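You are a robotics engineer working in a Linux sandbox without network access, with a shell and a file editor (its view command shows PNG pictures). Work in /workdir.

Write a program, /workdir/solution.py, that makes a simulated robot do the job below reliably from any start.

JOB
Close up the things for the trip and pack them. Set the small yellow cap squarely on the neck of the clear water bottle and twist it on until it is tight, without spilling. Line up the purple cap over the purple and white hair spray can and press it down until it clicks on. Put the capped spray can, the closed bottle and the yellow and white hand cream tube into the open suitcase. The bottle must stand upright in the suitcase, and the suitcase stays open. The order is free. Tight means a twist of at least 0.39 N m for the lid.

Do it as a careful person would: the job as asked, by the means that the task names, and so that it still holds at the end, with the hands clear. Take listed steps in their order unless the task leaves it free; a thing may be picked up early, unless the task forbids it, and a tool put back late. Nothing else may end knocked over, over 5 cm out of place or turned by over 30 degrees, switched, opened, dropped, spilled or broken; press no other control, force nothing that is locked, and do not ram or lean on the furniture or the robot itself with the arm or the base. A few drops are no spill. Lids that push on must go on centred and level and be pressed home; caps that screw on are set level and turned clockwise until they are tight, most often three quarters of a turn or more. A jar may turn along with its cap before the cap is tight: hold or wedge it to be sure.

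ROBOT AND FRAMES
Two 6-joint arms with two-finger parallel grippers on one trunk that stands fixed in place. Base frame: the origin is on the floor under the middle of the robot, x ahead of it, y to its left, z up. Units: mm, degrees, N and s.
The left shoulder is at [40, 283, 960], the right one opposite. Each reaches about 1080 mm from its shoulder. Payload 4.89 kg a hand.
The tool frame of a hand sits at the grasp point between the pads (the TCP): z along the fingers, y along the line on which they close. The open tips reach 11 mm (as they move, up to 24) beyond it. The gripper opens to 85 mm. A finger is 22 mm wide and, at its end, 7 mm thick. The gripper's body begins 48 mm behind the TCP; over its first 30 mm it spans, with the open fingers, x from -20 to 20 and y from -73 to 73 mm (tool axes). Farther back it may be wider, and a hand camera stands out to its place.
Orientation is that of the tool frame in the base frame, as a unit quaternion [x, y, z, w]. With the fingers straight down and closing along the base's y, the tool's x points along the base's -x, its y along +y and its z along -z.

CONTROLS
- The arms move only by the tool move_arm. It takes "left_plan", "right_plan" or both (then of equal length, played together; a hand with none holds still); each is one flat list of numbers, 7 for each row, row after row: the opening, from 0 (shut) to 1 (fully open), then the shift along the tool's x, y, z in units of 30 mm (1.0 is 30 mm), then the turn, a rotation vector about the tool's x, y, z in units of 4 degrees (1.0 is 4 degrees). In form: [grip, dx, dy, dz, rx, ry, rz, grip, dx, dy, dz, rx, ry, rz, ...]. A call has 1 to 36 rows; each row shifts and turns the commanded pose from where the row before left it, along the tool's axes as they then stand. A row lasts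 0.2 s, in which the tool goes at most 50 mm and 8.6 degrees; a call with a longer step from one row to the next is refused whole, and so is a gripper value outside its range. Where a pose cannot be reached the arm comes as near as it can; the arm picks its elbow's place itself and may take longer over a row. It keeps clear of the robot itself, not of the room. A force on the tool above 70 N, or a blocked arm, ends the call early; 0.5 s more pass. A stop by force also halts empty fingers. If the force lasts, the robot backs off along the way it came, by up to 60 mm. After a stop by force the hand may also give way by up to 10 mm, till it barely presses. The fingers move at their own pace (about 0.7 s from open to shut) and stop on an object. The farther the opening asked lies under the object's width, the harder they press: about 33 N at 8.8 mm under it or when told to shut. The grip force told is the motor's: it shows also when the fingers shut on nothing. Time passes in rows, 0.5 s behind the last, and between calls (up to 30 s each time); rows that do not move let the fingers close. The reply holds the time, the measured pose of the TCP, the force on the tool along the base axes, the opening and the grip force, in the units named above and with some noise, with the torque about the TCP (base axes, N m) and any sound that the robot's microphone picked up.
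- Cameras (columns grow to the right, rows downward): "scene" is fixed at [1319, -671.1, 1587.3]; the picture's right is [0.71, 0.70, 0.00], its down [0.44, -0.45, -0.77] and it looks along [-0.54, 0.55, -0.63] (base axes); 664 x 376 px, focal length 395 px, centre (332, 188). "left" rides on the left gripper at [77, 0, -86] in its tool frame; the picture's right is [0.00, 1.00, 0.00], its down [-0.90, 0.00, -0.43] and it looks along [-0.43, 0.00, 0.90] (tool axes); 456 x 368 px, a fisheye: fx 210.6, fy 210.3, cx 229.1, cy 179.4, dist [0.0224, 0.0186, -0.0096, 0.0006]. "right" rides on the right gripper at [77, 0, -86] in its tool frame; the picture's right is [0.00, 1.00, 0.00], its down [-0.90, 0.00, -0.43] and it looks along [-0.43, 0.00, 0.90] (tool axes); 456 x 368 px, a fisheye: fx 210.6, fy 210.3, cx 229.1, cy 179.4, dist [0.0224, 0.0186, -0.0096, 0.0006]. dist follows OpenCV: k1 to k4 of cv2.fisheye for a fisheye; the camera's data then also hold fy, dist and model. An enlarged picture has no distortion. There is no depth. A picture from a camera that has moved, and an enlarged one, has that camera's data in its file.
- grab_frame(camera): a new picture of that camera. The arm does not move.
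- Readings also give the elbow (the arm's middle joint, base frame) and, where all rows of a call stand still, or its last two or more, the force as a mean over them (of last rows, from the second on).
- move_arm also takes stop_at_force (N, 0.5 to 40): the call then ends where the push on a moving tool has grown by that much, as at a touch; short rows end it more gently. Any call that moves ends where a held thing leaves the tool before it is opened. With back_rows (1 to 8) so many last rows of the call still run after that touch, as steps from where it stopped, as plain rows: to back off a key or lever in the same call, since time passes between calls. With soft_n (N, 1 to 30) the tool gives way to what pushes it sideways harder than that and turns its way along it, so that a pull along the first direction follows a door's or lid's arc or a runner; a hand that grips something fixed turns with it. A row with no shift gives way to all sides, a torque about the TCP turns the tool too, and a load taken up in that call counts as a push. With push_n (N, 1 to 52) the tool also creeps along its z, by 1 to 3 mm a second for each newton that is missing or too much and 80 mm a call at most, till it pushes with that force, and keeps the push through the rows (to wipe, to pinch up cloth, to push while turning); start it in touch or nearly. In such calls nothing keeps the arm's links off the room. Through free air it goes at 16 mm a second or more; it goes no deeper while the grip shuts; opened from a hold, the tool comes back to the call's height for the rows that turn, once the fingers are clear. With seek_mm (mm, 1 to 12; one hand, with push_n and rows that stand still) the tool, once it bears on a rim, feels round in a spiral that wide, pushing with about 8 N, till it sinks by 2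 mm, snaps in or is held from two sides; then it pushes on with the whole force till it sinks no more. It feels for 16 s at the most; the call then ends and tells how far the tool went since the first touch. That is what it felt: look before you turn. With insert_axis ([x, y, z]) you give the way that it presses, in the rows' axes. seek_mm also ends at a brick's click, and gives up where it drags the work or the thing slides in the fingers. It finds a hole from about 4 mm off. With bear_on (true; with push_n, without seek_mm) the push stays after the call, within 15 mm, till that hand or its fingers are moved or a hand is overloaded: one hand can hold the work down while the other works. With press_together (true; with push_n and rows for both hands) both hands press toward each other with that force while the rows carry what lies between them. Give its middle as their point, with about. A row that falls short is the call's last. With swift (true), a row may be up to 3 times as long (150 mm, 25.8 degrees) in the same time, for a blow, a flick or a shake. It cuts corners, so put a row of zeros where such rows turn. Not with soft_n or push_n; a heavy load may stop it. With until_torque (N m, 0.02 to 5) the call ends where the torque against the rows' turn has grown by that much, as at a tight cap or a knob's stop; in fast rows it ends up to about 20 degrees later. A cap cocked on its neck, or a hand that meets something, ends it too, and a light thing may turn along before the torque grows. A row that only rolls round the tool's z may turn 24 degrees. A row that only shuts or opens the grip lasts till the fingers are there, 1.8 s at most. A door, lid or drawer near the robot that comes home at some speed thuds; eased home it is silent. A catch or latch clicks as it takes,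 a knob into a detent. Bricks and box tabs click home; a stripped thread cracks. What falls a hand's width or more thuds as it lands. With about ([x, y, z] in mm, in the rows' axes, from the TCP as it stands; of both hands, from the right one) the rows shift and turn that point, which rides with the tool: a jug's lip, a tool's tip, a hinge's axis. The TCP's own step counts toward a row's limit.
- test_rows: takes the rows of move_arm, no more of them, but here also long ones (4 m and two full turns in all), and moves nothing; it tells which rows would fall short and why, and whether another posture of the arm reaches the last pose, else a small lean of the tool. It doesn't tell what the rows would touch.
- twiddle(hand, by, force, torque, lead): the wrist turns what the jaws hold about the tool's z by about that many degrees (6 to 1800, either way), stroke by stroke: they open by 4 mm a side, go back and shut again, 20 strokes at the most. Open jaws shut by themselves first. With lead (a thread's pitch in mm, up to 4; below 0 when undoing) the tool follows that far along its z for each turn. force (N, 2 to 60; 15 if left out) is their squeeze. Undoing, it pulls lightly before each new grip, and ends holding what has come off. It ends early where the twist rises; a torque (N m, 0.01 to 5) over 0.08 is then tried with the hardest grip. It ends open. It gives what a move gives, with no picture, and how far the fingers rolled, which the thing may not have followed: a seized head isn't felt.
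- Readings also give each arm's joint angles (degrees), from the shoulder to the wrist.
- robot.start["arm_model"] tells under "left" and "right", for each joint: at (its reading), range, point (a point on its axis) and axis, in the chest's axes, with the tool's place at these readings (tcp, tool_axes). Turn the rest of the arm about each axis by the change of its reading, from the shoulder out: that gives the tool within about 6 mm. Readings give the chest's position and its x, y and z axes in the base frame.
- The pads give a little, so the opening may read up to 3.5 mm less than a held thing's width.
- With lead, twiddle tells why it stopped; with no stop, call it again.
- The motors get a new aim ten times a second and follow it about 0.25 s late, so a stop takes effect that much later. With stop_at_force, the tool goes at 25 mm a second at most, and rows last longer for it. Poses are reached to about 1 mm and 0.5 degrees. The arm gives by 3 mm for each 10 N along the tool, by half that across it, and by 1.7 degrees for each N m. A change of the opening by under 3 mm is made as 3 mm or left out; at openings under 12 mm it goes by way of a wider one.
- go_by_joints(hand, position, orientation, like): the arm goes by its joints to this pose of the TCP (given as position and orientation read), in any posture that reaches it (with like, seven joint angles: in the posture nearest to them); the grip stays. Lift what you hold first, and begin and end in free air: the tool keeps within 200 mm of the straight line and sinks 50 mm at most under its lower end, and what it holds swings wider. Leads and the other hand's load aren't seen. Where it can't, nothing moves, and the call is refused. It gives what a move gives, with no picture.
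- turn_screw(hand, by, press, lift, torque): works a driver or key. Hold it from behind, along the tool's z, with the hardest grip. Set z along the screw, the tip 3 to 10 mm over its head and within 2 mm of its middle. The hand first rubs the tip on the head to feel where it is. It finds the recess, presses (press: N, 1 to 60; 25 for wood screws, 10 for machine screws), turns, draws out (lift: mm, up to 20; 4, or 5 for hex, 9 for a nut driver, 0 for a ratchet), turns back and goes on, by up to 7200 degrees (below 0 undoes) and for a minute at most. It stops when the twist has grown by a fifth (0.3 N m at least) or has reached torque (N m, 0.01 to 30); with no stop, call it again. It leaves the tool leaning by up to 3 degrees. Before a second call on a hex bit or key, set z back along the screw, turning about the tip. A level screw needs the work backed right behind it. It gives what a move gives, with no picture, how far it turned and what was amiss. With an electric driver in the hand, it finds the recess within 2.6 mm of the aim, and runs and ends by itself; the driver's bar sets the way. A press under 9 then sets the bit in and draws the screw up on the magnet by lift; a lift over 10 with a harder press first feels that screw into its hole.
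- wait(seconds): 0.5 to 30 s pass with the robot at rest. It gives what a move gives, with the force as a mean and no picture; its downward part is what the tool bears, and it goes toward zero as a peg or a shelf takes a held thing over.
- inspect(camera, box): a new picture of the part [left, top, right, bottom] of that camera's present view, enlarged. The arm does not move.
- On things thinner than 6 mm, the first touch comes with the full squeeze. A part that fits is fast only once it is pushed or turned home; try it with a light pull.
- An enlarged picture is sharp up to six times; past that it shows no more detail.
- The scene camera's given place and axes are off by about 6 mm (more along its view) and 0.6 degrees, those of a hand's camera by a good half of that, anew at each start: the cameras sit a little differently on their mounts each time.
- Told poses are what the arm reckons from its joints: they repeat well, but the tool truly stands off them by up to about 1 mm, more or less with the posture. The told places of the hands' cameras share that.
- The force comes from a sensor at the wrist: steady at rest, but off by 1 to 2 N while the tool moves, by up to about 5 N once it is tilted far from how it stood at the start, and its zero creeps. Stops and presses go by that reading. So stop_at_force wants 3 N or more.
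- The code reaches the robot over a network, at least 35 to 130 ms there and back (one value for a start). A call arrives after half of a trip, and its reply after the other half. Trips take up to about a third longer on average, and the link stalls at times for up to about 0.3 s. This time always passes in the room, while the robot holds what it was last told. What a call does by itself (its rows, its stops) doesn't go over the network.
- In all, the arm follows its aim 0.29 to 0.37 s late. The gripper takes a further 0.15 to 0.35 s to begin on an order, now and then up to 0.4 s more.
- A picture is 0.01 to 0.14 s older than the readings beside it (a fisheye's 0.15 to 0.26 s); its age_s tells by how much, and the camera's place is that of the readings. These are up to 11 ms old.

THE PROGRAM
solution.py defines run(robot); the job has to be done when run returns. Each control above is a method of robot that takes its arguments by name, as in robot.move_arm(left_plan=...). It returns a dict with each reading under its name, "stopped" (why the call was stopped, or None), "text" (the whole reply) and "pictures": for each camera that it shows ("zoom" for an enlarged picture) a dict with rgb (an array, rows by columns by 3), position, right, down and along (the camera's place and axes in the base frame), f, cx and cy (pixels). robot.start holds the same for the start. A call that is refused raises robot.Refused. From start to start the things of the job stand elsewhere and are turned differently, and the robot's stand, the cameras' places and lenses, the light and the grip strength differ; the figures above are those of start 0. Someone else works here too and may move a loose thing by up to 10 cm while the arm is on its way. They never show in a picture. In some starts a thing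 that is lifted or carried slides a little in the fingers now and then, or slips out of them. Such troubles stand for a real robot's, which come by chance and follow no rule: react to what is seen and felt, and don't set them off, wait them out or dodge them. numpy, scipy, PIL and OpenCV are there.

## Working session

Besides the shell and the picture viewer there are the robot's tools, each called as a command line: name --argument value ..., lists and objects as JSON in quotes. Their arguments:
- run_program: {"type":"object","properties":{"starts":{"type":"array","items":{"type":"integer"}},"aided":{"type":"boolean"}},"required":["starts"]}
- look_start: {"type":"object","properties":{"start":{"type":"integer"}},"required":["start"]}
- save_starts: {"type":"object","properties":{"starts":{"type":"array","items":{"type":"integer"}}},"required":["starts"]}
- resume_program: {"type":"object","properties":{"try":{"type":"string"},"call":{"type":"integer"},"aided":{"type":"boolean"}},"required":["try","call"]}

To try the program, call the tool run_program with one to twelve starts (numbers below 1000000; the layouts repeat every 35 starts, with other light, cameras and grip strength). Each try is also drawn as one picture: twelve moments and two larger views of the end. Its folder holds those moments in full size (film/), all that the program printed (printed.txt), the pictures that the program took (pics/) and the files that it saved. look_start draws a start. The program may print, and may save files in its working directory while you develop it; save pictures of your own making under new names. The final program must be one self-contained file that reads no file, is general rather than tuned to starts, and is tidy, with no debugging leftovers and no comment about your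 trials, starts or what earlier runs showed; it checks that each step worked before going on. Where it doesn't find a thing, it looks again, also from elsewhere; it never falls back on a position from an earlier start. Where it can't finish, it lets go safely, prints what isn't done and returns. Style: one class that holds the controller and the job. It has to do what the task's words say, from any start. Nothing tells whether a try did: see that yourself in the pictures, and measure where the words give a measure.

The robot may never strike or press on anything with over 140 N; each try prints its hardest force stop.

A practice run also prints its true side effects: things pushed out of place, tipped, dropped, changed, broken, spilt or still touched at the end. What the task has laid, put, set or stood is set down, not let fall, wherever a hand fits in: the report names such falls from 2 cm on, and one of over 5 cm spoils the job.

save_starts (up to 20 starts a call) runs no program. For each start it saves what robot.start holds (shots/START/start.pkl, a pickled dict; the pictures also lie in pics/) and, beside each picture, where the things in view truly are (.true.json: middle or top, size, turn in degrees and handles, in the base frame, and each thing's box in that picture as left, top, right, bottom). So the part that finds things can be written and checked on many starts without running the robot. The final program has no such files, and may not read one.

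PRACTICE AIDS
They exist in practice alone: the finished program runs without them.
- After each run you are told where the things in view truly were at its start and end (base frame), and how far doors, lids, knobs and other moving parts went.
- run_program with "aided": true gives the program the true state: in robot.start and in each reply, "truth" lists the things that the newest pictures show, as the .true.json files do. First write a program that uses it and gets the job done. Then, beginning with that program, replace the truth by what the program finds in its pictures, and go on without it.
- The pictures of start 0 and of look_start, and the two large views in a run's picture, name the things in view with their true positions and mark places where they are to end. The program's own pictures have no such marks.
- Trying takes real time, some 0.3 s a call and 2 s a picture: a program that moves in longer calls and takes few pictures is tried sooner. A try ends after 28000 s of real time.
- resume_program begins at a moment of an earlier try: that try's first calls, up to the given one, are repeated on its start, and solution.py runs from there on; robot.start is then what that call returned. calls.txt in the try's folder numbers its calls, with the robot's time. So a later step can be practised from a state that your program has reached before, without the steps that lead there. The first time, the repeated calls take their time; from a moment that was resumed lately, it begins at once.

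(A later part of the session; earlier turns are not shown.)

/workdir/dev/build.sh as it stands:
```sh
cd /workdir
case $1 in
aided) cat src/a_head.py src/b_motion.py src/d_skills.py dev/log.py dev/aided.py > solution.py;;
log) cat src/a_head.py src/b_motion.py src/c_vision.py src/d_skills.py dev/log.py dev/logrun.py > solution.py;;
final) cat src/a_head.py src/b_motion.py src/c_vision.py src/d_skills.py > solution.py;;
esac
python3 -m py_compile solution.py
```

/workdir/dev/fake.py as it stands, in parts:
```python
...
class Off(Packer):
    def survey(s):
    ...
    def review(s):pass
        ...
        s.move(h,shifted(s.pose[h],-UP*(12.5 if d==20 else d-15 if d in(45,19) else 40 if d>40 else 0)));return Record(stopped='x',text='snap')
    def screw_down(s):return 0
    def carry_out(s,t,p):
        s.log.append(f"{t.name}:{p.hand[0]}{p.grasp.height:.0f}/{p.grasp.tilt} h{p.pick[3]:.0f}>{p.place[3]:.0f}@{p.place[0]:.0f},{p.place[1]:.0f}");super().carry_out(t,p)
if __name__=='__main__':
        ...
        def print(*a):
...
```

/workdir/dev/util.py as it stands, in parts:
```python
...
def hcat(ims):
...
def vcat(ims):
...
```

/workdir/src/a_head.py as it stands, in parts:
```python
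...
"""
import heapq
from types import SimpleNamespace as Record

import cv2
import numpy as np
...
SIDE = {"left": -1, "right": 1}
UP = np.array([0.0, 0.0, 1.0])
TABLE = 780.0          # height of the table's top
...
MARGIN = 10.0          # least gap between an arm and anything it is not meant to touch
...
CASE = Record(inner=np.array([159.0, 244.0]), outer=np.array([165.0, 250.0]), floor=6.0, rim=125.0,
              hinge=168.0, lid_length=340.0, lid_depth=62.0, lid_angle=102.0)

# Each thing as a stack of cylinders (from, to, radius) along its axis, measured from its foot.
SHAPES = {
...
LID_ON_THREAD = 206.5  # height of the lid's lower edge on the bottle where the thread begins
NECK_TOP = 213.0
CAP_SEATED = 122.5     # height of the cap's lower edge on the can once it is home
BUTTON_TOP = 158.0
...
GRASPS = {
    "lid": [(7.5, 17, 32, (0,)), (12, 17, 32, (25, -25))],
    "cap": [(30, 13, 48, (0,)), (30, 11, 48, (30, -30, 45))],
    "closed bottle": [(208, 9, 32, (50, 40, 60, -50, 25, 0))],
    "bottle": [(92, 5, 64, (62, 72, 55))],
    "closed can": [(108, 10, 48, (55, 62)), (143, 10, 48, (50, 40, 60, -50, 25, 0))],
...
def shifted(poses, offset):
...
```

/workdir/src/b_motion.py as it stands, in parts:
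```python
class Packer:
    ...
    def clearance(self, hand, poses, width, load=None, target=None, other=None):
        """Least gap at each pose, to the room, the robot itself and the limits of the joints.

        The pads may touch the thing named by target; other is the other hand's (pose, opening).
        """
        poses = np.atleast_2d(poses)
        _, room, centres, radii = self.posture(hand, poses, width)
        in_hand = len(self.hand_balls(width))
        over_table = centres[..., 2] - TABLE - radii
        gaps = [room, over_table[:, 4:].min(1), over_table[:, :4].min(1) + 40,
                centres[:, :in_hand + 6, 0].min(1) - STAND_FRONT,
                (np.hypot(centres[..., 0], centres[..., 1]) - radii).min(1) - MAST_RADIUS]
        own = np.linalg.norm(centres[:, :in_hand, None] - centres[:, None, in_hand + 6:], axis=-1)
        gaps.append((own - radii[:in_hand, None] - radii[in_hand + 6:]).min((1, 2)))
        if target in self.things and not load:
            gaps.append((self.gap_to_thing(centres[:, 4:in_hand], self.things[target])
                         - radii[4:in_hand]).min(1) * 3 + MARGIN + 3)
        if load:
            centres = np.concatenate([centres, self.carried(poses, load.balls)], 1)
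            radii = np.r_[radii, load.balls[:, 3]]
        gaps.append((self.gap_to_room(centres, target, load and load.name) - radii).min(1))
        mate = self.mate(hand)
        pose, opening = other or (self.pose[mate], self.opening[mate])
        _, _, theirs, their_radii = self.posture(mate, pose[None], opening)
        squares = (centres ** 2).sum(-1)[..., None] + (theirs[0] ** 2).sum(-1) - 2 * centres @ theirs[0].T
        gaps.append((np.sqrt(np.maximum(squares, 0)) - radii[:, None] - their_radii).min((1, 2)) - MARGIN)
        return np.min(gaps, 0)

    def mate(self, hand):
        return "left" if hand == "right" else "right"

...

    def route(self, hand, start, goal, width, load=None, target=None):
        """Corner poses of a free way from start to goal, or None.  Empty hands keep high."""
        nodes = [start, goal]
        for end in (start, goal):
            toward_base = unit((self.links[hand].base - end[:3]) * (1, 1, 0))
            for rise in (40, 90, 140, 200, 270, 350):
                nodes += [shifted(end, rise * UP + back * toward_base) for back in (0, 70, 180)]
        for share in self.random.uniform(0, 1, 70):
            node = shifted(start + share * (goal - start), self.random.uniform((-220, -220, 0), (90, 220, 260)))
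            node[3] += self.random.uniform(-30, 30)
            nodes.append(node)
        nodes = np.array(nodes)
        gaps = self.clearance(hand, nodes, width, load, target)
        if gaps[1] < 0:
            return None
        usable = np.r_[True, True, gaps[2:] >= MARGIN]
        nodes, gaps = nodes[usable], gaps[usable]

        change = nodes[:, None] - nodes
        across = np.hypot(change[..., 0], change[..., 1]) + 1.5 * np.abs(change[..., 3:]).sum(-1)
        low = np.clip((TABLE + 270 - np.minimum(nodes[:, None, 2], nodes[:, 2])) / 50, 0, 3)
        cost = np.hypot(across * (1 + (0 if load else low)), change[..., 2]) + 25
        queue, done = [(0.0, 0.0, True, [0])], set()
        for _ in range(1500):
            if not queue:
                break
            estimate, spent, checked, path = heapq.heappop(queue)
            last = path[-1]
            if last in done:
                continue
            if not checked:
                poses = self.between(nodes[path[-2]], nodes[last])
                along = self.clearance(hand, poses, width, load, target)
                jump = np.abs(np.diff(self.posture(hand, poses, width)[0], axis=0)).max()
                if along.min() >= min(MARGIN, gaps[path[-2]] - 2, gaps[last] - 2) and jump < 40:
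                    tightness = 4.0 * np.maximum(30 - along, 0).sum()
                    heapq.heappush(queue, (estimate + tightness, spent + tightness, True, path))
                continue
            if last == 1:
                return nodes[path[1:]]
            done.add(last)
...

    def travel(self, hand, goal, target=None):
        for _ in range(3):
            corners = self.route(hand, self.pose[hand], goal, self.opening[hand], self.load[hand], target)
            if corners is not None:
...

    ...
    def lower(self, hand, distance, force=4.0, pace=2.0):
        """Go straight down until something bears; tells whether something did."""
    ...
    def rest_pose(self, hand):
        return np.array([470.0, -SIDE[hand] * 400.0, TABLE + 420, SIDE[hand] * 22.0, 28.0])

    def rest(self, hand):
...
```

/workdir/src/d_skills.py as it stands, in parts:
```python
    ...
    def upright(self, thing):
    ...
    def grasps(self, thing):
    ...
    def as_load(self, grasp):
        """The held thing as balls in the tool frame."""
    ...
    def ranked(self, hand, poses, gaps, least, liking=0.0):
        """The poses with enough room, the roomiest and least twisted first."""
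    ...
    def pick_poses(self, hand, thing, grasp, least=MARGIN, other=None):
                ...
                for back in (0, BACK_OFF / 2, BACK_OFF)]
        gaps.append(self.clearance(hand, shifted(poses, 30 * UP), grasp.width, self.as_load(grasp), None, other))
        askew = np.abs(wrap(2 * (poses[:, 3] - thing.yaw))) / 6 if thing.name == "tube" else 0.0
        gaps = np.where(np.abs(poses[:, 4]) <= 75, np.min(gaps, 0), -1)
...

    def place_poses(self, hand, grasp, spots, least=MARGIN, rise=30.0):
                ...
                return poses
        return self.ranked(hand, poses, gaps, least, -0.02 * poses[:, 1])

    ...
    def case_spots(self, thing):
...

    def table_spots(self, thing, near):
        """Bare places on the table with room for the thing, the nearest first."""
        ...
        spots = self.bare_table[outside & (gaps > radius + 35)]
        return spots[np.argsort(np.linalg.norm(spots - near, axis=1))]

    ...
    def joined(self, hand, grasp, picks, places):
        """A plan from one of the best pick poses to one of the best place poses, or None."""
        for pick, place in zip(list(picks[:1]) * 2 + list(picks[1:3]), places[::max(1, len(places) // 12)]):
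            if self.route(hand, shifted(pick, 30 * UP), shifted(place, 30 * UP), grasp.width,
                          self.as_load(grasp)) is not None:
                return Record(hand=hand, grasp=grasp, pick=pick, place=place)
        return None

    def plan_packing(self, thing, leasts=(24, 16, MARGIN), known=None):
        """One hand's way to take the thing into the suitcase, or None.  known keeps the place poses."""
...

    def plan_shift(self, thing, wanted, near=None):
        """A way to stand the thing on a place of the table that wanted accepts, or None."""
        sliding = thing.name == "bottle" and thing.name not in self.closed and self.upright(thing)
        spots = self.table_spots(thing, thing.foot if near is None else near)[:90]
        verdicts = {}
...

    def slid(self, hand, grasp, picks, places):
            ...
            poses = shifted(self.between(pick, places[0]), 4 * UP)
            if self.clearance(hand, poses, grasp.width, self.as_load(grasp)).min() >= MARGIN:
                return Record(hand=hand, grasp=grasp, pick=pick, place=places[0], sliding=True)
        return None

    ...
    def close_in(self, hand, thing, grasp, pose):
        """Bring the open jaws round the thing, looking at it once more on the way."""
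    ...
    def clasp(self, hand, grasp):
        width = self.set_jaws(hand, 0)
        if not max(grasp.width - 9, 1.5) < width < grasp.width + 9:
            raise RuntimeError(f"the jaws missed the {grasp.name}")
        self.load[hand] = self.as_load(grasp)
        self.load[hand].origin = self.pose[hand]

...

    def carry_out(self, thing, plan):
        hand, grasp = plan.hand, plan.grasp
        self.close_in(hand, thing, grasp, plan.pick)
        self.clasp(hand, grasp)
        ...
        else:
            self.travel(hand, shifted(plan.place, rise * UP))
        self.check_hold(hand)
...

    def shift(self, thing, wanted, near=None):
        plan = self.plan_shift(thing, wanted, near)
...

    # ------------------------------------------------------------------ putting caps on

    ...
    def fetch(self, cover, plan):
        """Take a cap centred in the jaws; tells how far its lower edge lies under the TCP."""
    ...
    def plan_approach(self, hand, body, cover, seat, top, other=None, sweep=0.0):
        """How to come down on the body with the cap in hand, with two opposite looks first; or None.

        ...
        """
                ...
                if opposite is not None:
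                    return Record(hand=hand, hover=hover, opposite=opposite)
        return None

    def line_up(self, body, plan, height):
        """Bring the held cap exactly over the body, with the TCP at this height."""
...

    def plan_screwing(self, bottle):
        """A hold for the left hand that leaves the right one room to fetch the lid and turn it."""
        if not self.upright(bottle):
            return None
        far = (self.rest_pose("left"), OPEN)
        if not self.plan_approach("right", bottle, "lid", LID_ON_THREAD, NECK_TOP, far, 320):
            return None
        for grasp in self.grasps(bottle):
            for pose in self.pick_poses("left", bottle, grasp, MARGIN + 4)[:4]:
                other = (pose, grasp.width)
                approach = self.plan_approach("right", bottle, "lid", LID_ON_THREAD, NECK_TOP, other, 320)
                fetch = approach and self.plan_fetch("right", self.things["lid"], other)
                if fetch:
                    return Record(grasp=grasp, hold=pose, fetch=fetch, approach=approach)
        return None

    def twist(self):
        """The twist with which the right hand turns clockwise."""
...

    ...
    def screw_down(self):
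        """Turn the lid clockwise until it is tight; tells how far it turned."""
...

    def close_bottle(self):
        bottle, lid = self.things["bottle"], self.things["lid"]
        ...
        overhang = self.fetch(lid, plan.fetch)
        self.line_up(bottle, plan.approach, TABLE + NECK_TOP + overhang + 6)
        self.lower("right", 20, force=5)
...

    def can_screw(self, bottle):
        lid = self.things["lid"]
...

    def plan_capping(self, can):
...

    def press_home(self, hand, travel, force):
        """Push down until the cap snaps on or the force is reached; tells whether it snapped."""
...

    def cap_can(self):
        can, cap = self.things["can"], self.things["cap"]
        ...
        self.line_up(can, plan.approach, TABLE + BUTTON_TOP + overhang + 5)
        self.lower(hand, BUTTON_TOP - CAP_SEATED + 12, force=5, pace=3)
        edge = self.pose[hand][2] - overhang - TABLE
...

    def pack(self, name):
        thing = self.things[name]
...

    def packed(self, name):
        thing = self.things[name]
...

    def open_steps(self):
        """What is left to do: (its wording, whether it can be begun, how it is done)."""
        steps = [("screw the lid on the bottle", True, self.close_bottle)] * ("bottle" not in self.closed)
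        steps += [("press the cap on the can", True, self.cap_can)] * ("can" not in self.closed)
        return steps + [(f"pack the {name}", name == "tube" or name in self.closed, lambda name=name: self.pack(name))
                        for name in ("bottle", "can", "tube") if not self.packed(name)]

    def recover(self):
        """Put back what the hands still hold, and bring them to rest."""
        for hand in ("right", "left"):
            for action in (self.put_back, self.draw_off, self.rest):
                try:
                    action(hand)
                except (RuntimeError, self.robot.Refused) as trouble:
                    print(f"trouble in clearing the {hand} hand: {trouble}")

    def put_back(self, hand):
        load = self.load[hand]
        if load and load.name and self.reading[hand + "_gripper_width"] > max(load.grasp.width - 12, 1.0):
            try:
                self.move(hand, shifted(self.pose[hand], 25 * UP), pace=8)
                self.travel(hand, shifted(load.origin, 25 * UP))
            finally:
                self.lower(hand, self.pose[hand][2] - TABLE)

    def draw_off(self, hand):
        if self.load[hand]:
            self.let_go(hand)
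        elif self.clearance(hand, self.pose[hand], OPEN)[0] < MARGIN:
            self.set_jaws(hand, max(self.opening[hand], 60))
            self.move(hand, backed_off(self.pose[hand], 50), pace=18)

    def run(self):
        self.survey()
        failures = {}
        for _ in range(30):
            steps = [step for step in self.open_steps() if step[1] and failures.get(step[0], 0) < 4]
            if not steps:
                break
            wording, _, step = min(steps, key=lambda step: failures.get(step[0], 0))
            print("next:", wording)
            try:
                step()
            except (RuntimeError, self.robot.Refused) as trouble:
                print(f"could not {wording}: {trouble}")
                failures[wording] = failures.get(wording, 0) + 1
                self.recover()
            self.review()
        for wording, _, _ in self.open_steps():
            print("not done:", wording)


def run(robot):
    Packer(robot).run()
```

```bash
cd /workdir; python3 - <<'EOF'
s=open('src/b_motion.py').read()
s=s.replace('''        queue, done = [(0.0, 0.0, True, [0])], set()
        for _ in range(1500):
            if not queue:
                break
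''','''        queue, done, tries = [(0.0, 0.0, True, [0])], set(), 0
        while queue and tries < 400:
''')
s=s.replace('''            if not checked:
                poses =''','''            if not checked:
                tries += 1
                poses =''')
s=s.replace("np.array([470.0, -SIDE[hand] * 400.0, TABLE + 420, SIDE[hand] * 22.0, 28.0])","np.array([490.0, -SIDE[hand] * 400.0, TABLE + 420, SIDE[hand] * 22.0, 28.0])")
open('src/b_motion.py','w').write(s)

s=open('src/d_skills.py').read()
a=s.index("    def plan_screwing(self, bottle):");b=s.index("    def twist(self):")
s=s[:a]+'''    def plan_screwing(self, bottle):
        """A hold for the left hand that leaves the right one room to turn the lid, or None."""
        if not self.upright(bottle):
            return None
        for sweep in (320, 200):
            if not self.plan_approach("right", bottle, "lid", LID_ON_THREAD, NECK_TOP, None, sweep):
                continue
            for grasp in self.grasps(bottle):
                for pose in self.pick_poses("left", bottle, grasp, MARGIN + 4)[:4]:
                    approach = self.plan_approach("right", bottle, "lid", LID_ON_THREAD, NECK_TOP,
                                                  (pose, grasp.width), sweep)
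                    if approach:
                        return Record(grasp=grasp, hold=pose, approach=approach)
        return None

'''+s[b:]
a=s.index("    def close_bottle(self):");b=s.index("        self.line_up(bottle, plan.approach")
s=s[:a]+'''    def close_bottle(self, plan, fetch):
        bottle, lid = self.things["bottle"], self.things["lid"]
        overhang = self.fetch(lid, fetch)
        self.rest("right")
        self.close_in("left", bottle, plan.grasp, plan.hold)
        self.clasp("left", plan.grasp)
        self.load["left"].balls = np.zeros((0, 4))
        self.load["left"].name = None
'''+s[b:]
a=s.index("    def can_screw(self, bottle):");b=s.index("    def press_home(")
s=s[:a]+'''    def plan_capping(self, hand, can):
        return self.upright(can) and self.plan_approach(hand, can, "cap", CAP_SEATED, BUTTON_TOP)

'''+s[b:]
a=s.index("    def cap_can(self):");b=s.index("        self.lower(hand, BUTTON_TOP - CAP_SEATED")
s=s[:a]+'''    def cap_can(self, approach, fetch):
        can, cap, hand = self.things["can"], self.things["cap"], fetch.hand
        overhang = self.fetch(cap, fetch)
        self.line_up(can, approach, TABLE + BUTTON_TOP + overhang + 5)
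'''+s[b:]
a=s.index("    def pack(self, name):");b=s.index("    def packed(self")
s=s[:a]+s[b:]
a=s.index("    def open_steps(self):");b=s.index("    def recover(self):")
s=s[:a]+'''    def open_steps(self):
        """What can be done next: its wording, how it is done, and the planner for each thing it needs."""
        steps = []
        if "can" not in self.closed:
            steps += [Record(wording="press the cap on the can", action=self.cap_can,
                             needs={"can": partial(self.plan_capping, hand), "cap": partial(self.plan_fetch, hand)})
                      for hand in SIDE]
        if "bottle" not in self.closed:
            steps.append(Record(wording="screw the lid on the bottle", action=self.close_bottle,
                                needs={"bottle": self.plan_screwing, "lid": partial(self.plan_fetch, "right")}))
        return [Record(wording=f"pack the {name}", action=self.carry_out, needs={name: self.plan_packing})
                for name in ("bottle", "can", "tube")
                if (name == "tube" or name in self.closed) and not self.packed(name)] + steps

    def choose(self, steps):
        """The first step that can be begun, else a move that makes one possible: (wording, action)."""
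        for step in steps:
            plans = {name: planner(self.things[name]) for name, planner in step.needs.items()}
            step.unmet = [name for name, plan in plans.items() if not plan]
            if not step.unmet:
                return step.wording, partial(step.action, *plans.values())
        steps = sorted(steps, key=lambda step: len(step.unmet))
        for step in steps:
            for name in step.unmet:
                kept = [other for other in step.needs if other not in step.unmet]
                plan = self.plan_shift(self.things[name], lambda _: all(
                    step.needs[needed](self.things[needed]) for needed in [name] + kept))
                if plan:
                    return f"move the {name} to a better place", partial(self.carry_out, plan)
        for step in steps:
            stuck = self.things[step.unmet[0]]
            for thing in self.neighbours(stuck):
                plan = self.plan_shift(thing, lambda there: np.linalg.norm(there.foot - stuck.foot) > 200)
                if plan:
                    return f"move the {thing.name} out of the way", partial(self.carry_out, plan)
        raise RuntimeError("found no way to go on")

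    def neighbours(self, thing):
        """The other things of the job that stand close to this one, the nearest first."""
        apart = {name: np.linalg.norm(other.foot - thing.foot) for name, other in self.things.items()
                 if name in GRASPS and name != thing.name}
        return [self.things[name] for name in sorted(apart, key=apart.get) if apart[name] < 190]

'''+s[b:]
a=s.index("    def run(self):");b=s.index("def run(robot)")
s=s[:a]+'''    def run(self):
        self.survey()
        self.failures = Counter()
        for _ in range(30):
            steps = sorted(self.open_steps(), key=lambda step: self.failures[step.wording])
            if not steps or sum(self.failures.values()) > 10:
                break
            wording = "plan the next step"
            try:
                wording, action = self.choose(steps)
                print("next:", wording)
                action()
            except (RuntimeError, self.robot.Refused) as trouble:
                print(f"could not {wording}: {trouble}")
                self.failures[wording] += 1
                self.recover()
            self.review()
        for step in self.open_steps():
            print("not done:", step.wording)


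'''+s[b:]
a=s.index("    def shift(self, thing");b=s.index("    # ------------------------------------------------------------------ putting caps on")
s=s[:a]+s[b:]
s=s.replace('''    def carry_out(self, thing, plan):
        hand, grasp = plan.hand, plan.grasp
''','''    def carry_out(self, plan):
        hand, grasp, thing = plan.hand, plan.grasp, self.things[plan.grasp.name]
''')
s=s.replace('''        return self.ranked(hand, poses, gaps, least, -0.02 * poses[:, 1])''','''        berth = self.case.centre[1] + BERTHS.get(grasp.name, 0)
        return self.ranked(hand, poses, gaps, least, -0.1 * np.abs(poses[:, 1] - berth))''')
a=s.index("    def plan_packing(");b=s.index("    def plan_shift(")
s=s[:a]+'''    def plan_packing(self, thing):
        """One hand's way to take the thing into the suitcase, or None."""
        for least in (24, 16, MARGIN):
            for grasp in self.grasps(thing):
                for hand in ("right", "left"):
                    key = (thing.name, hand, grasp.height, grasp.tilt, least)
                    if key in self.berths and not len(self.berths[key]):
                        continue
                    picks = self.pick_poses(hand, thing, grasp, least)
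                    if len(picks) and key not in self.berths:
                        self.berths[key] = self.place_poses(hand, grasp, self.case_spots(thing), least, CASE.rim + 30)
                    plan = len(picks) and self.joined(hand, grasp, picks, self.berths[key])
                    if plan:
                        return plan
        return None

'''+s[b:]
s=s.replace('''        """The first step that can be begun, else a move that makes one possible: (wording, action)."""
''','''        """The first step that can be begun, else a move that makes one possible: (wording, action)."""
        self.berths = {}
''')
s=s.replace("def plan_shift(self, thing, wanted, near=None):","def plan_shift(self, thing, wanted):")
s=s.replace("spots = self.table_spots(thing, thing.foot if near is None else near)[:90]","spots = self.table_spots(thing)")
s=s.replace("def table_spots(self, thing, near):","def table_spots(self, thing):")
s=s.replace("np.linalg.norm(spots - near, axis=1)","np.linalg.norm(spots - thing.foot, axis=1)")
s=s.replace("                    return Record(hand=hand, hover=hover, opposite=opposite)","                    return Record(hand=hand, hover=hover, opposite=opposite, sweep=sweep)")
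open('src/d_skills.py','w').write(s)

s=open('src/a_head.py').read()
s=s.replace("import heapq\n","import heapq\nfrom collections import Counter\nfrom functools import partial\n")
s=s.replace("# Each thing as a stack","BERTHS = {\"bottle\": -150.0, \"can\": 0.0, \"tube\": 150.0}   # preferred place in it, left of its middle\n\n# Each thing as a stack")
open('src/a_head.py','w').write(s)
s=open('dev/fake.py').read()
s=s.replace("def carry_out(s,t,p):","def carry_out(s,p):").replace("{t.name}:","{p.grasp.name}:").replace("super().carry_out(t,p)","super().carry_out(p)")
s=s.replace("    def screw_down(s):return 0","    def screw_down(s):s.log.append('SCREW');return 0\n    def press_home(s,h,t,f):s.log.append('CAP'+h[0]);return True")
open('dev/fake.py','w').write(s)
EOF
cat > dev/fakeall.sh <<'EOF'
cd /workdir; export OMP_NUM_THREADS=1 OPENBLAS_NUM_THREADS=1
(timeout 570 python3 dev/fake.py 0 1 2 3 5 6 7 8 9 10 11 12 13 14 15 16 17 > /tmp/f1.txt 2>&1 &
timeout 570 python3 dev/fake.py 18 19 20 21 22 23 24 25 26 27 28 29 30 31 32 33 34 > /tmp/f2.txt 2>&1; wait); cat /tmp/f1.txt /tmp/f2.txt | sed 's/ h-\?[0-9]*>-\?[0-9]*//g' | cut -c1-260
EOF
bash dev/fakeall.sh
```

```text
0 cpu8 sim176 CAPl | can:r143/50@1011,-250 | SCREW | bottle:r208/50@1043,-399 | tube:l116/50@739,420 | tube:r116/60@1012,-100
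1 cpu7 sim175 tube:l116/50@963,-93 | CAPl | can:r108/55@993,-258 | lid:r12/25@688,-313 | SCREW | bottle:r208/50@1043,-399
2 cpu6 sim172 tube:r116/50@1070,-242 | CAPl | can:r143/50@961,-279 | lid:l12/25@654,-221 | SCREW | bottle:r208/50@1043,-349
3 cpu12 sim191 SCREW | bottle:r208/50@1043,-399 | tube:l116/50@703,422 | tube:r116/50@1012,-136 | can:l98/55@842,112 | CAPl | can:r143/50@1011,-250
5 cpu10 sim193 tube:r116/50@1012,-162 | bottle:l92/62@811,-189 | CAPl | can:r143/50@1011,-278 | lid:l12/25@704,-221 | SCREW | bottle:r208/60@1067,-349
6 cpu5 sim171 tube:r116/50@1070,-215 | CAPl | can:r108/55@993,-258 | bottle:l92/62@761,-202 | SCREW | bottle:r208/50@1043,-399
7 cpu6 sim154 tube:r116/50@1002,-121 | CAPl | can:r143/50@949,-196 | SCREW | bottle:r208/50@1016,-339
8 cpu16 sim196 CAPl | can:r143/50@1011,-292 | tube:l116/50@739,385 | tube:r116/50@1013,-407 | lid:l12/25@704,-271 | SCREW | bottle:r208/50@1018,-177
9 cpu8 sim117 tube:r116/50@1012,-327 | lid:r12/25@739,-314 | SCREW | bottle:r208/50@1068,-399 | !!could not plan the next step: found no way to go on | !!could not plan the next step: found no way to go on | !!could not plan the next step: found no way to go o
10 cpu8 sim154 tube:r116/25@966,-174 | CAPl | can:r143/50@961,-289 | SCREW | bottle:r208/50@1043,-399
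11 cpu20 sim135 tube:r116/50@971,-142 | lid:r8/0@645,-170 | bottle:l92/62@677,-342 | SCREW | bottle:r208/50@1044,-399 | !!could not plan the next step: found no way to go on | !!could not plan the next step: found no way to go on | !!could not plan the next st
12 cpu6 sim172 tube:r116/50@996,-168 | CAPl | can:r143/50@943,-246 | lid:l12/25@604,-221 | SCREW | bottle:r208/50@1044,-349
13 cpu6 sim169 tube:r116/50@1070,-215 | CAPl | can:r108/55@993,-258 | lid:r12/25@689,-314 | SCREW | bottle:r208/50@1043,-399
14 cpu18 sim170 tube:l116/40@964,-44 | CAPl | can:r108/55@993,-208 | bottle:l92/62@761,-153 | SCREW | bottle:r208/50@1043,-349
15 cpu6 sim154 tube:r116/50@1021,-101 | CAPl | can:r108/55@996,-257 | SCREW | bottle:r208/50@1044,-399
16 cpu8 sim155 tube:r116/50@1021,-101 | CAPl | can:r108/55@996,-257 | SCREW | bottle:r208/50@1044,-399
17 cpu10 sim175 tube:r116/50@1033,-228 | cap:l30/30@733,-25 | CAPl | can:r143/50@946,-255 | SCREW | bottle:r208/50@1043,-411
18 cpu10 sim157 tube:r116/50@965,-110 | CAPl | can:r108/55@967,-188 | SCREW | bottle:r208/50@997,-328
19 cpu6 sim96 tube:r116/50@1070,-226 | SCREW | bottle:r208/50@968,-447 | !!could not plan the next step: found no way to go on | !!could not plan the next step: found no way to go on | !!could not plan the next step: found no way to go on | !!could not plan th
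20 cpu7 sim176 tube:r116/50@971,-154 | CAPl | can:r108/55@970,-308 | bottle:l92/62@676,-217 | SCREW | bottle:r208/50@918,-447
21 cpu13 sim197 tube:r116/40@995,-100 | !!could not pack the tube: no free way for the right arm | CAPl | can:r108/55@996,-257 | tube:r116/50@1021,-101 | lid:r12/25@638,-313 | SCREW | bottle:r208/50@1044,-399
22 cpu6 sim153 tube:r116/50@1021,-101 | CAPl | can:r108/55@996,-257 | SCREW | bottle:r208/50@1044,-399
23 cpu5 sim154 CAPl | can:r108/55@996,-207 | tube:r116/50@944,-54 | SCREW | bottle:r208/50@1044,-349
24 cpu13 sim186 tube:l116/40@938,-93 | !!could not pack the tube: no free way for the left arm | SCREW | bottle:r208/50@1043,-399 | tube:l116/50@963,-93 | can:l98/55@827,77 | CAPl | can:r108/55@993,-219
25 cpu12 sim175 tube:r116/50@1012,-278 | CAPl | can:l143/50@984,-42 | lid:l12/25@704,-221 | SCREW | bottle:r208/50@1018,-164
26 cpu8 sim152 CAPl | can:r108/55@993,-258 | tube:l116/50@963,-93 | SCREW | bottle:r208/50@1043,-399
27 cpu16 sim179 CAPl | can:r143/50@1011,-329 | tube:r116/25@989,-212 | lid:l12/25@704,-271 | SCREW | bottle:r208/60@1067,-399
28 cpu7 sim153 tube:r116/50@962,-212 | SCREW | bottle:r208/50@1043,-399 | CAPl | can:r143/50@961,-328
29 cpu9 sim169 tube:r116/40@963,-251 | CAPl | can:r143/50@1070,-328 | bottle:l92/62@761,-202 | SCREW | bottle:r208/50@993,-399
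30 cpu6 sim172 tube:r116/50@1070,-242 | CAPl | can:r108/55@993,-130 | lid:l12/25@654,-221 | SCREW | bottle:r208/50@1043,-349
31 cpu10 sim162 can:l98/55@827,92 | CAPl | can:r108/55@993,-208 | lid:r12/25@688,-263 | SCREW | bottle:r208/50@1043,-349 | !!could not plan the next step: found no way to go on | !!could not plan the next step: found no way to go on | !!could not plan the next
32 cpu6 sim168 tube:r116/50@995,-52 | CAPl | can:r108/55@996,-207 | bottle:l92/62@676,-83 | SCREW | bottle:r208/50@1044,-349
33 cpu12 sim119 tube:l116/50@758,353 | tube:r116/50@962,-136 | cap:l30/30@690,-31 | CAPl | can:r143/50@961,-250 | !!could not plan the next step: found no way to go on | !!could not plan the next step: found no way to go on | !!could not plan the next step: fo
34 cpu14 sim121 tube:r116/50@1012,-123 | can:l98/55@842,127 | CAPl | can:r143/50@1011,-239 | !!could not pack the can: no free way for the right arm | can:r143/50@1011,-239 | !!could not plan the next step: found no way to go on | !!could not plan the next ste
```

```bash
cd /workdir; python3 - <<'EOF'
s=open('src/d_skills.py').read()
s=s.replace('''        gaps.append(self.clearance(hand, shifted(poses, 30 * UP), grasp.width, self.as_load(grasp), None, other))
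''','''        gaps.append(self.clearance(hand, shifted(poses, 30 * UP), grasp.width, None, thing.name, other))
''')
s=s.replace('''            if self.clearance(hand, poses, grasp.width, self.as_load(grasp)).min() >= MARGIN:
''','''            gaps = self.clearance(hand, poses, grasp.width, self.as_load(grasp))
            if gaps.min() >= min(MARGIN, gaps[0] - 1):
''')
open('src/d_skills.py','w').write(s)
s=open('src/b_motion.py').read()
s=s.replace("        for _ in range(3):\n            corners","        for _ in range(8):\n            corners")
open('src/b_motion.py','w').write(s)
EOF
export OMP_NUM_THREADS=1; (python3 dev/fake.py 9 11 19 21 > /tmp/f1.txt & python3 dev/fake.py 31 33 34 24 >/tmp/f2.txt; wait);  cat /tmp/f1.txt /tmp/f2.txt | sed 's/ h-\?[0-9]*>-\?[0-9]*//g' | cut -c1-260
python3 - <<'EOF'
import pickle,cv2,sys
sys.path.insert(0,'/workdir/dev')
from util import *
ims=[]
for s in (9,20):
    out,T=pickle.load(open(f'/workdir/runs/008_start{s}/survey.pkl','rb'))
    print([(c,p['rgb'].shape) for c,p,r in out])
    ims.append(hcat([out[i][1]['rgb'][...,::-1] for i in (0,2,7)]))
cv2.imwrite('/workdir/view/a.png',vcat(ims))
EOF
```

```text
9 cpu8 sim190 tube:r116/50@1012,-327 | can:l98/55@842,147 | CAPl | can:r143/40@1013,-215 | lid:r12/25@739,-314 | SCREW | bottle:r208/60@1067,-399
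11 cpu9 sim172 tube:r116/50@971,-142 | can:l98/55@777,112 | CAPl | can:r108/55@970,-258 | SCREW | bottle:r208/50@1044,-399
19 cpu6 sim168 tube:r116/50@1070,-226 | SCREW | bottle:r208/50@968,-447 | can:l98/55@827,97 | CAPl | can:r143/50@961,-300
21 cpu18 sim179 tube:r116/40@995,-100 | CAPl | can:r108/55@996,-257 | lid:r12/25@638,-313 | SCREW | bottle:r208/50@1044,-399
31 cpu37 sim222 tube:l116/40@937,-45 | !!could not pack the tube: no free way for the left arm | tube:l116/40@937,-46 | !!could not pack the tube: no free way for the left arm | can:l98/55@827,92 | CAPl | can:r108/55@993,-208 | tube:l116/50@963,-43 | lid:r12/2
33 cpu14 sim208 tube:l116/50@758,353 | tube:r116/50@962,-136 | cap:l30/30@690,-31 | CAPl | can:r143/50@961,-250 | bottle:l92/62@761,-28 | SCREW | bottle:r208/50@1018,-397
34 cpu13 sim191 tube:r116/50@1012,-123 | can:l98/55@842,127 | CAPl | can:r143/50@1011,-239 | bottle:l92/62@776,-13 | SCREW | bottle:r208/50@1043,-349
24 cpu19 sim169 tube:l116/40@938,-93 | SCREW | bottle:r208/50@1043,-399 | can:l98/55@827,77 | CAPl | can:r108/55@993,-219
[('left', (368, 456, 3)), ('left', (456, 456, 3)), ('left', (456, 456, 3)), ('right', (368, 456, 3)), ('right', (456, 456, 3)), ('right', (456, 456, 3)), ('scene', (376, 664, 3)), ('left', (368, 456, 3)), ('left', (456, 456, 3)), ('left', (456, 456, 3)), ('right', (368, 456, 3)), ('right', (456, 456, 3)), ('right', (456, 456, 3))]
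[('left', (368, 456, 3)), ('left', (456, 456, 3)), ('left', (456, 456, 3)), ('right', (368, 456, 3)), ('right', (456, 456, 3)), ('right', (456, 456, 3)), ('scene', (376, 664, 3)), ('left', (368, 456, 3)), ('left', (456, 456, 3)), ('left', (456, 456, 3)), ('right', (368, 456, 3)), ('right', (456, 456, 3)), ('right', (456, 456, 3))]
```

View /workdir/view/a.png

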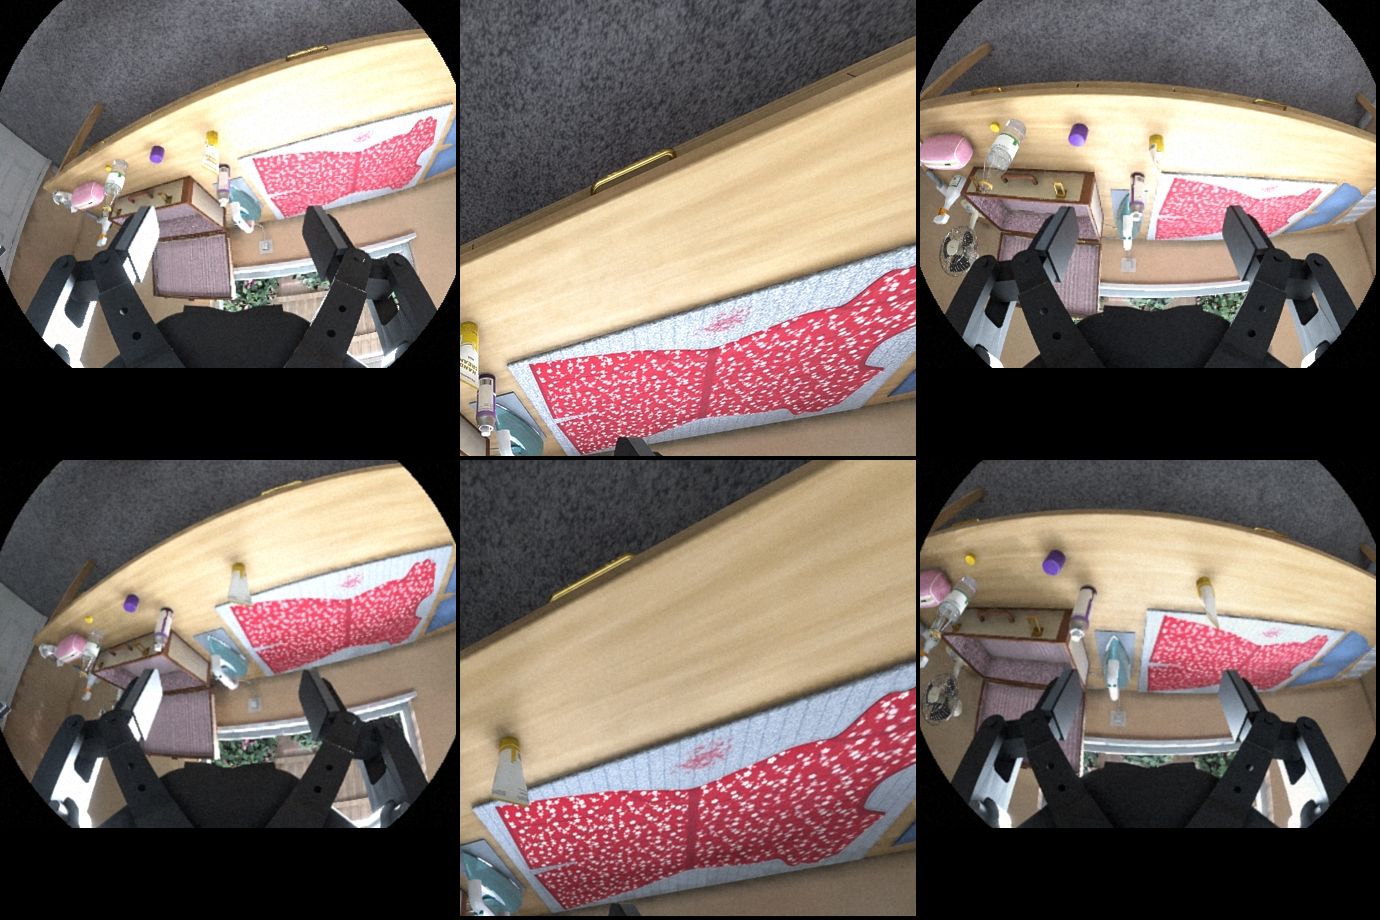

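```bash
cd /workdir; python3 - <<'EOF'
s=open('src/b_motion.py').read()
s=s.replace("def route(self, hand, start, goal, width, load=None, target=None):","def route(self, hand, start, goal, width, load=None, via=()):")
s=s.replace("        nodes = [start, goal]\n","        nodes = [start, goal, *via]\n")
s=s.replace("self.clearance(hand, nodes, width, load, target)","self.clearance(hand, nodes, width, load)")
s=s.replace("along = self.clearance(hand, poses, width, load, target)","along = self.clearance(hand, poses, width, load)")
s=s.replace("def travel(self, hand, goal, target=None):","def travel(self, hand, goal, via=()):")
s=s.replace("self.load[hand], target)","self.load[hand], via)")
s=s.replace("gaps[2:] >= MARGIN]","gaps[2:] >= MARGIN - 2]")
open('src/b_motion.py','w').write(s)
s=open('src/d_skills.py').read()
s=s.replace('''            if self.route(hand, shifted(pick, 30 * UP), shifted(place, 30 * UP), grasp.width,
                          self.as_load(grasp)) is not None:
                return Record(hand=hand, grasp=grasp, pick=pick, place=place)''','''            way = self.route(hand, shifted(pick, 30 * UP), shifted(place, 30 * UP), grasp.width, self.as_load(grasp))
            if way is not None:
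                return Record(hand=hand, grasp=grasp, pick=pick, place=place, way=way)''')
s=s.replace("self.travel(hand, shifted(plan.place, rise * UP))","self.travel(hand, shifted(plan.place, rise * UP), plan.way)")
s=s.replace('''        if not max(grasp.width - 9, 1.5) < width < grasp.width + 9:
            raise RuntimeError(f"the jaws missed the {grasp.name}")
''','''        if not max(grasp.width - 9, 1.5) < width < grasp.width + 9:
            raise RuntimeError(f"the jaws missed the {grasp.name}")
        self.opening[hand] = 0
''') if False else s
open('src/d_skills.py','w').write(s)
s=open('src/b_motion.py').read()
s=s.replace("corners = self.route(hand, self.pose[hand], goal, self.opening[hand], self.load[hand], via)","load = self.load[hand]\n            corners = self.route(hand, self.pose[hand], goal, self.gape(hand), load, via)")
s=s.replace("            load = self.load[hand]\n            corners = self.route(hand, self.pose[hand], goal, self.gape(hand), load, via)","            corners = self.route(hand, self.pose[hand], goal, self.gape(hand), self.load[hand], via)")
s=s.replace("other or (self.pose[mate], self.opening[mate])","other or (self.pose[mate], self.gape(mate))")
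s=s.replace('''    def mate(self, hand):''','''    def gape(self, hand):
        """How far the jaws stand apart."""
        return self.load[hand].grasp.width if self.load[hand] else self.opening[hand]

    def mate(self, hand):''')
open('src/b_motion.py','w').write(s)
EOF
grep -n "gape" src/*.py; bash dev/build.sh aided
```

```text
src/b_motion.py:174:        pose, opening = other or (self.pose[mate], self.gape(mate))
src/b_motion.py:180:    def gape(self, hand):
src/b_motion.py:285:            corners = self.route(hand, self.pose[hand], goal, self.gape(hand), self.load[hand], via)
```

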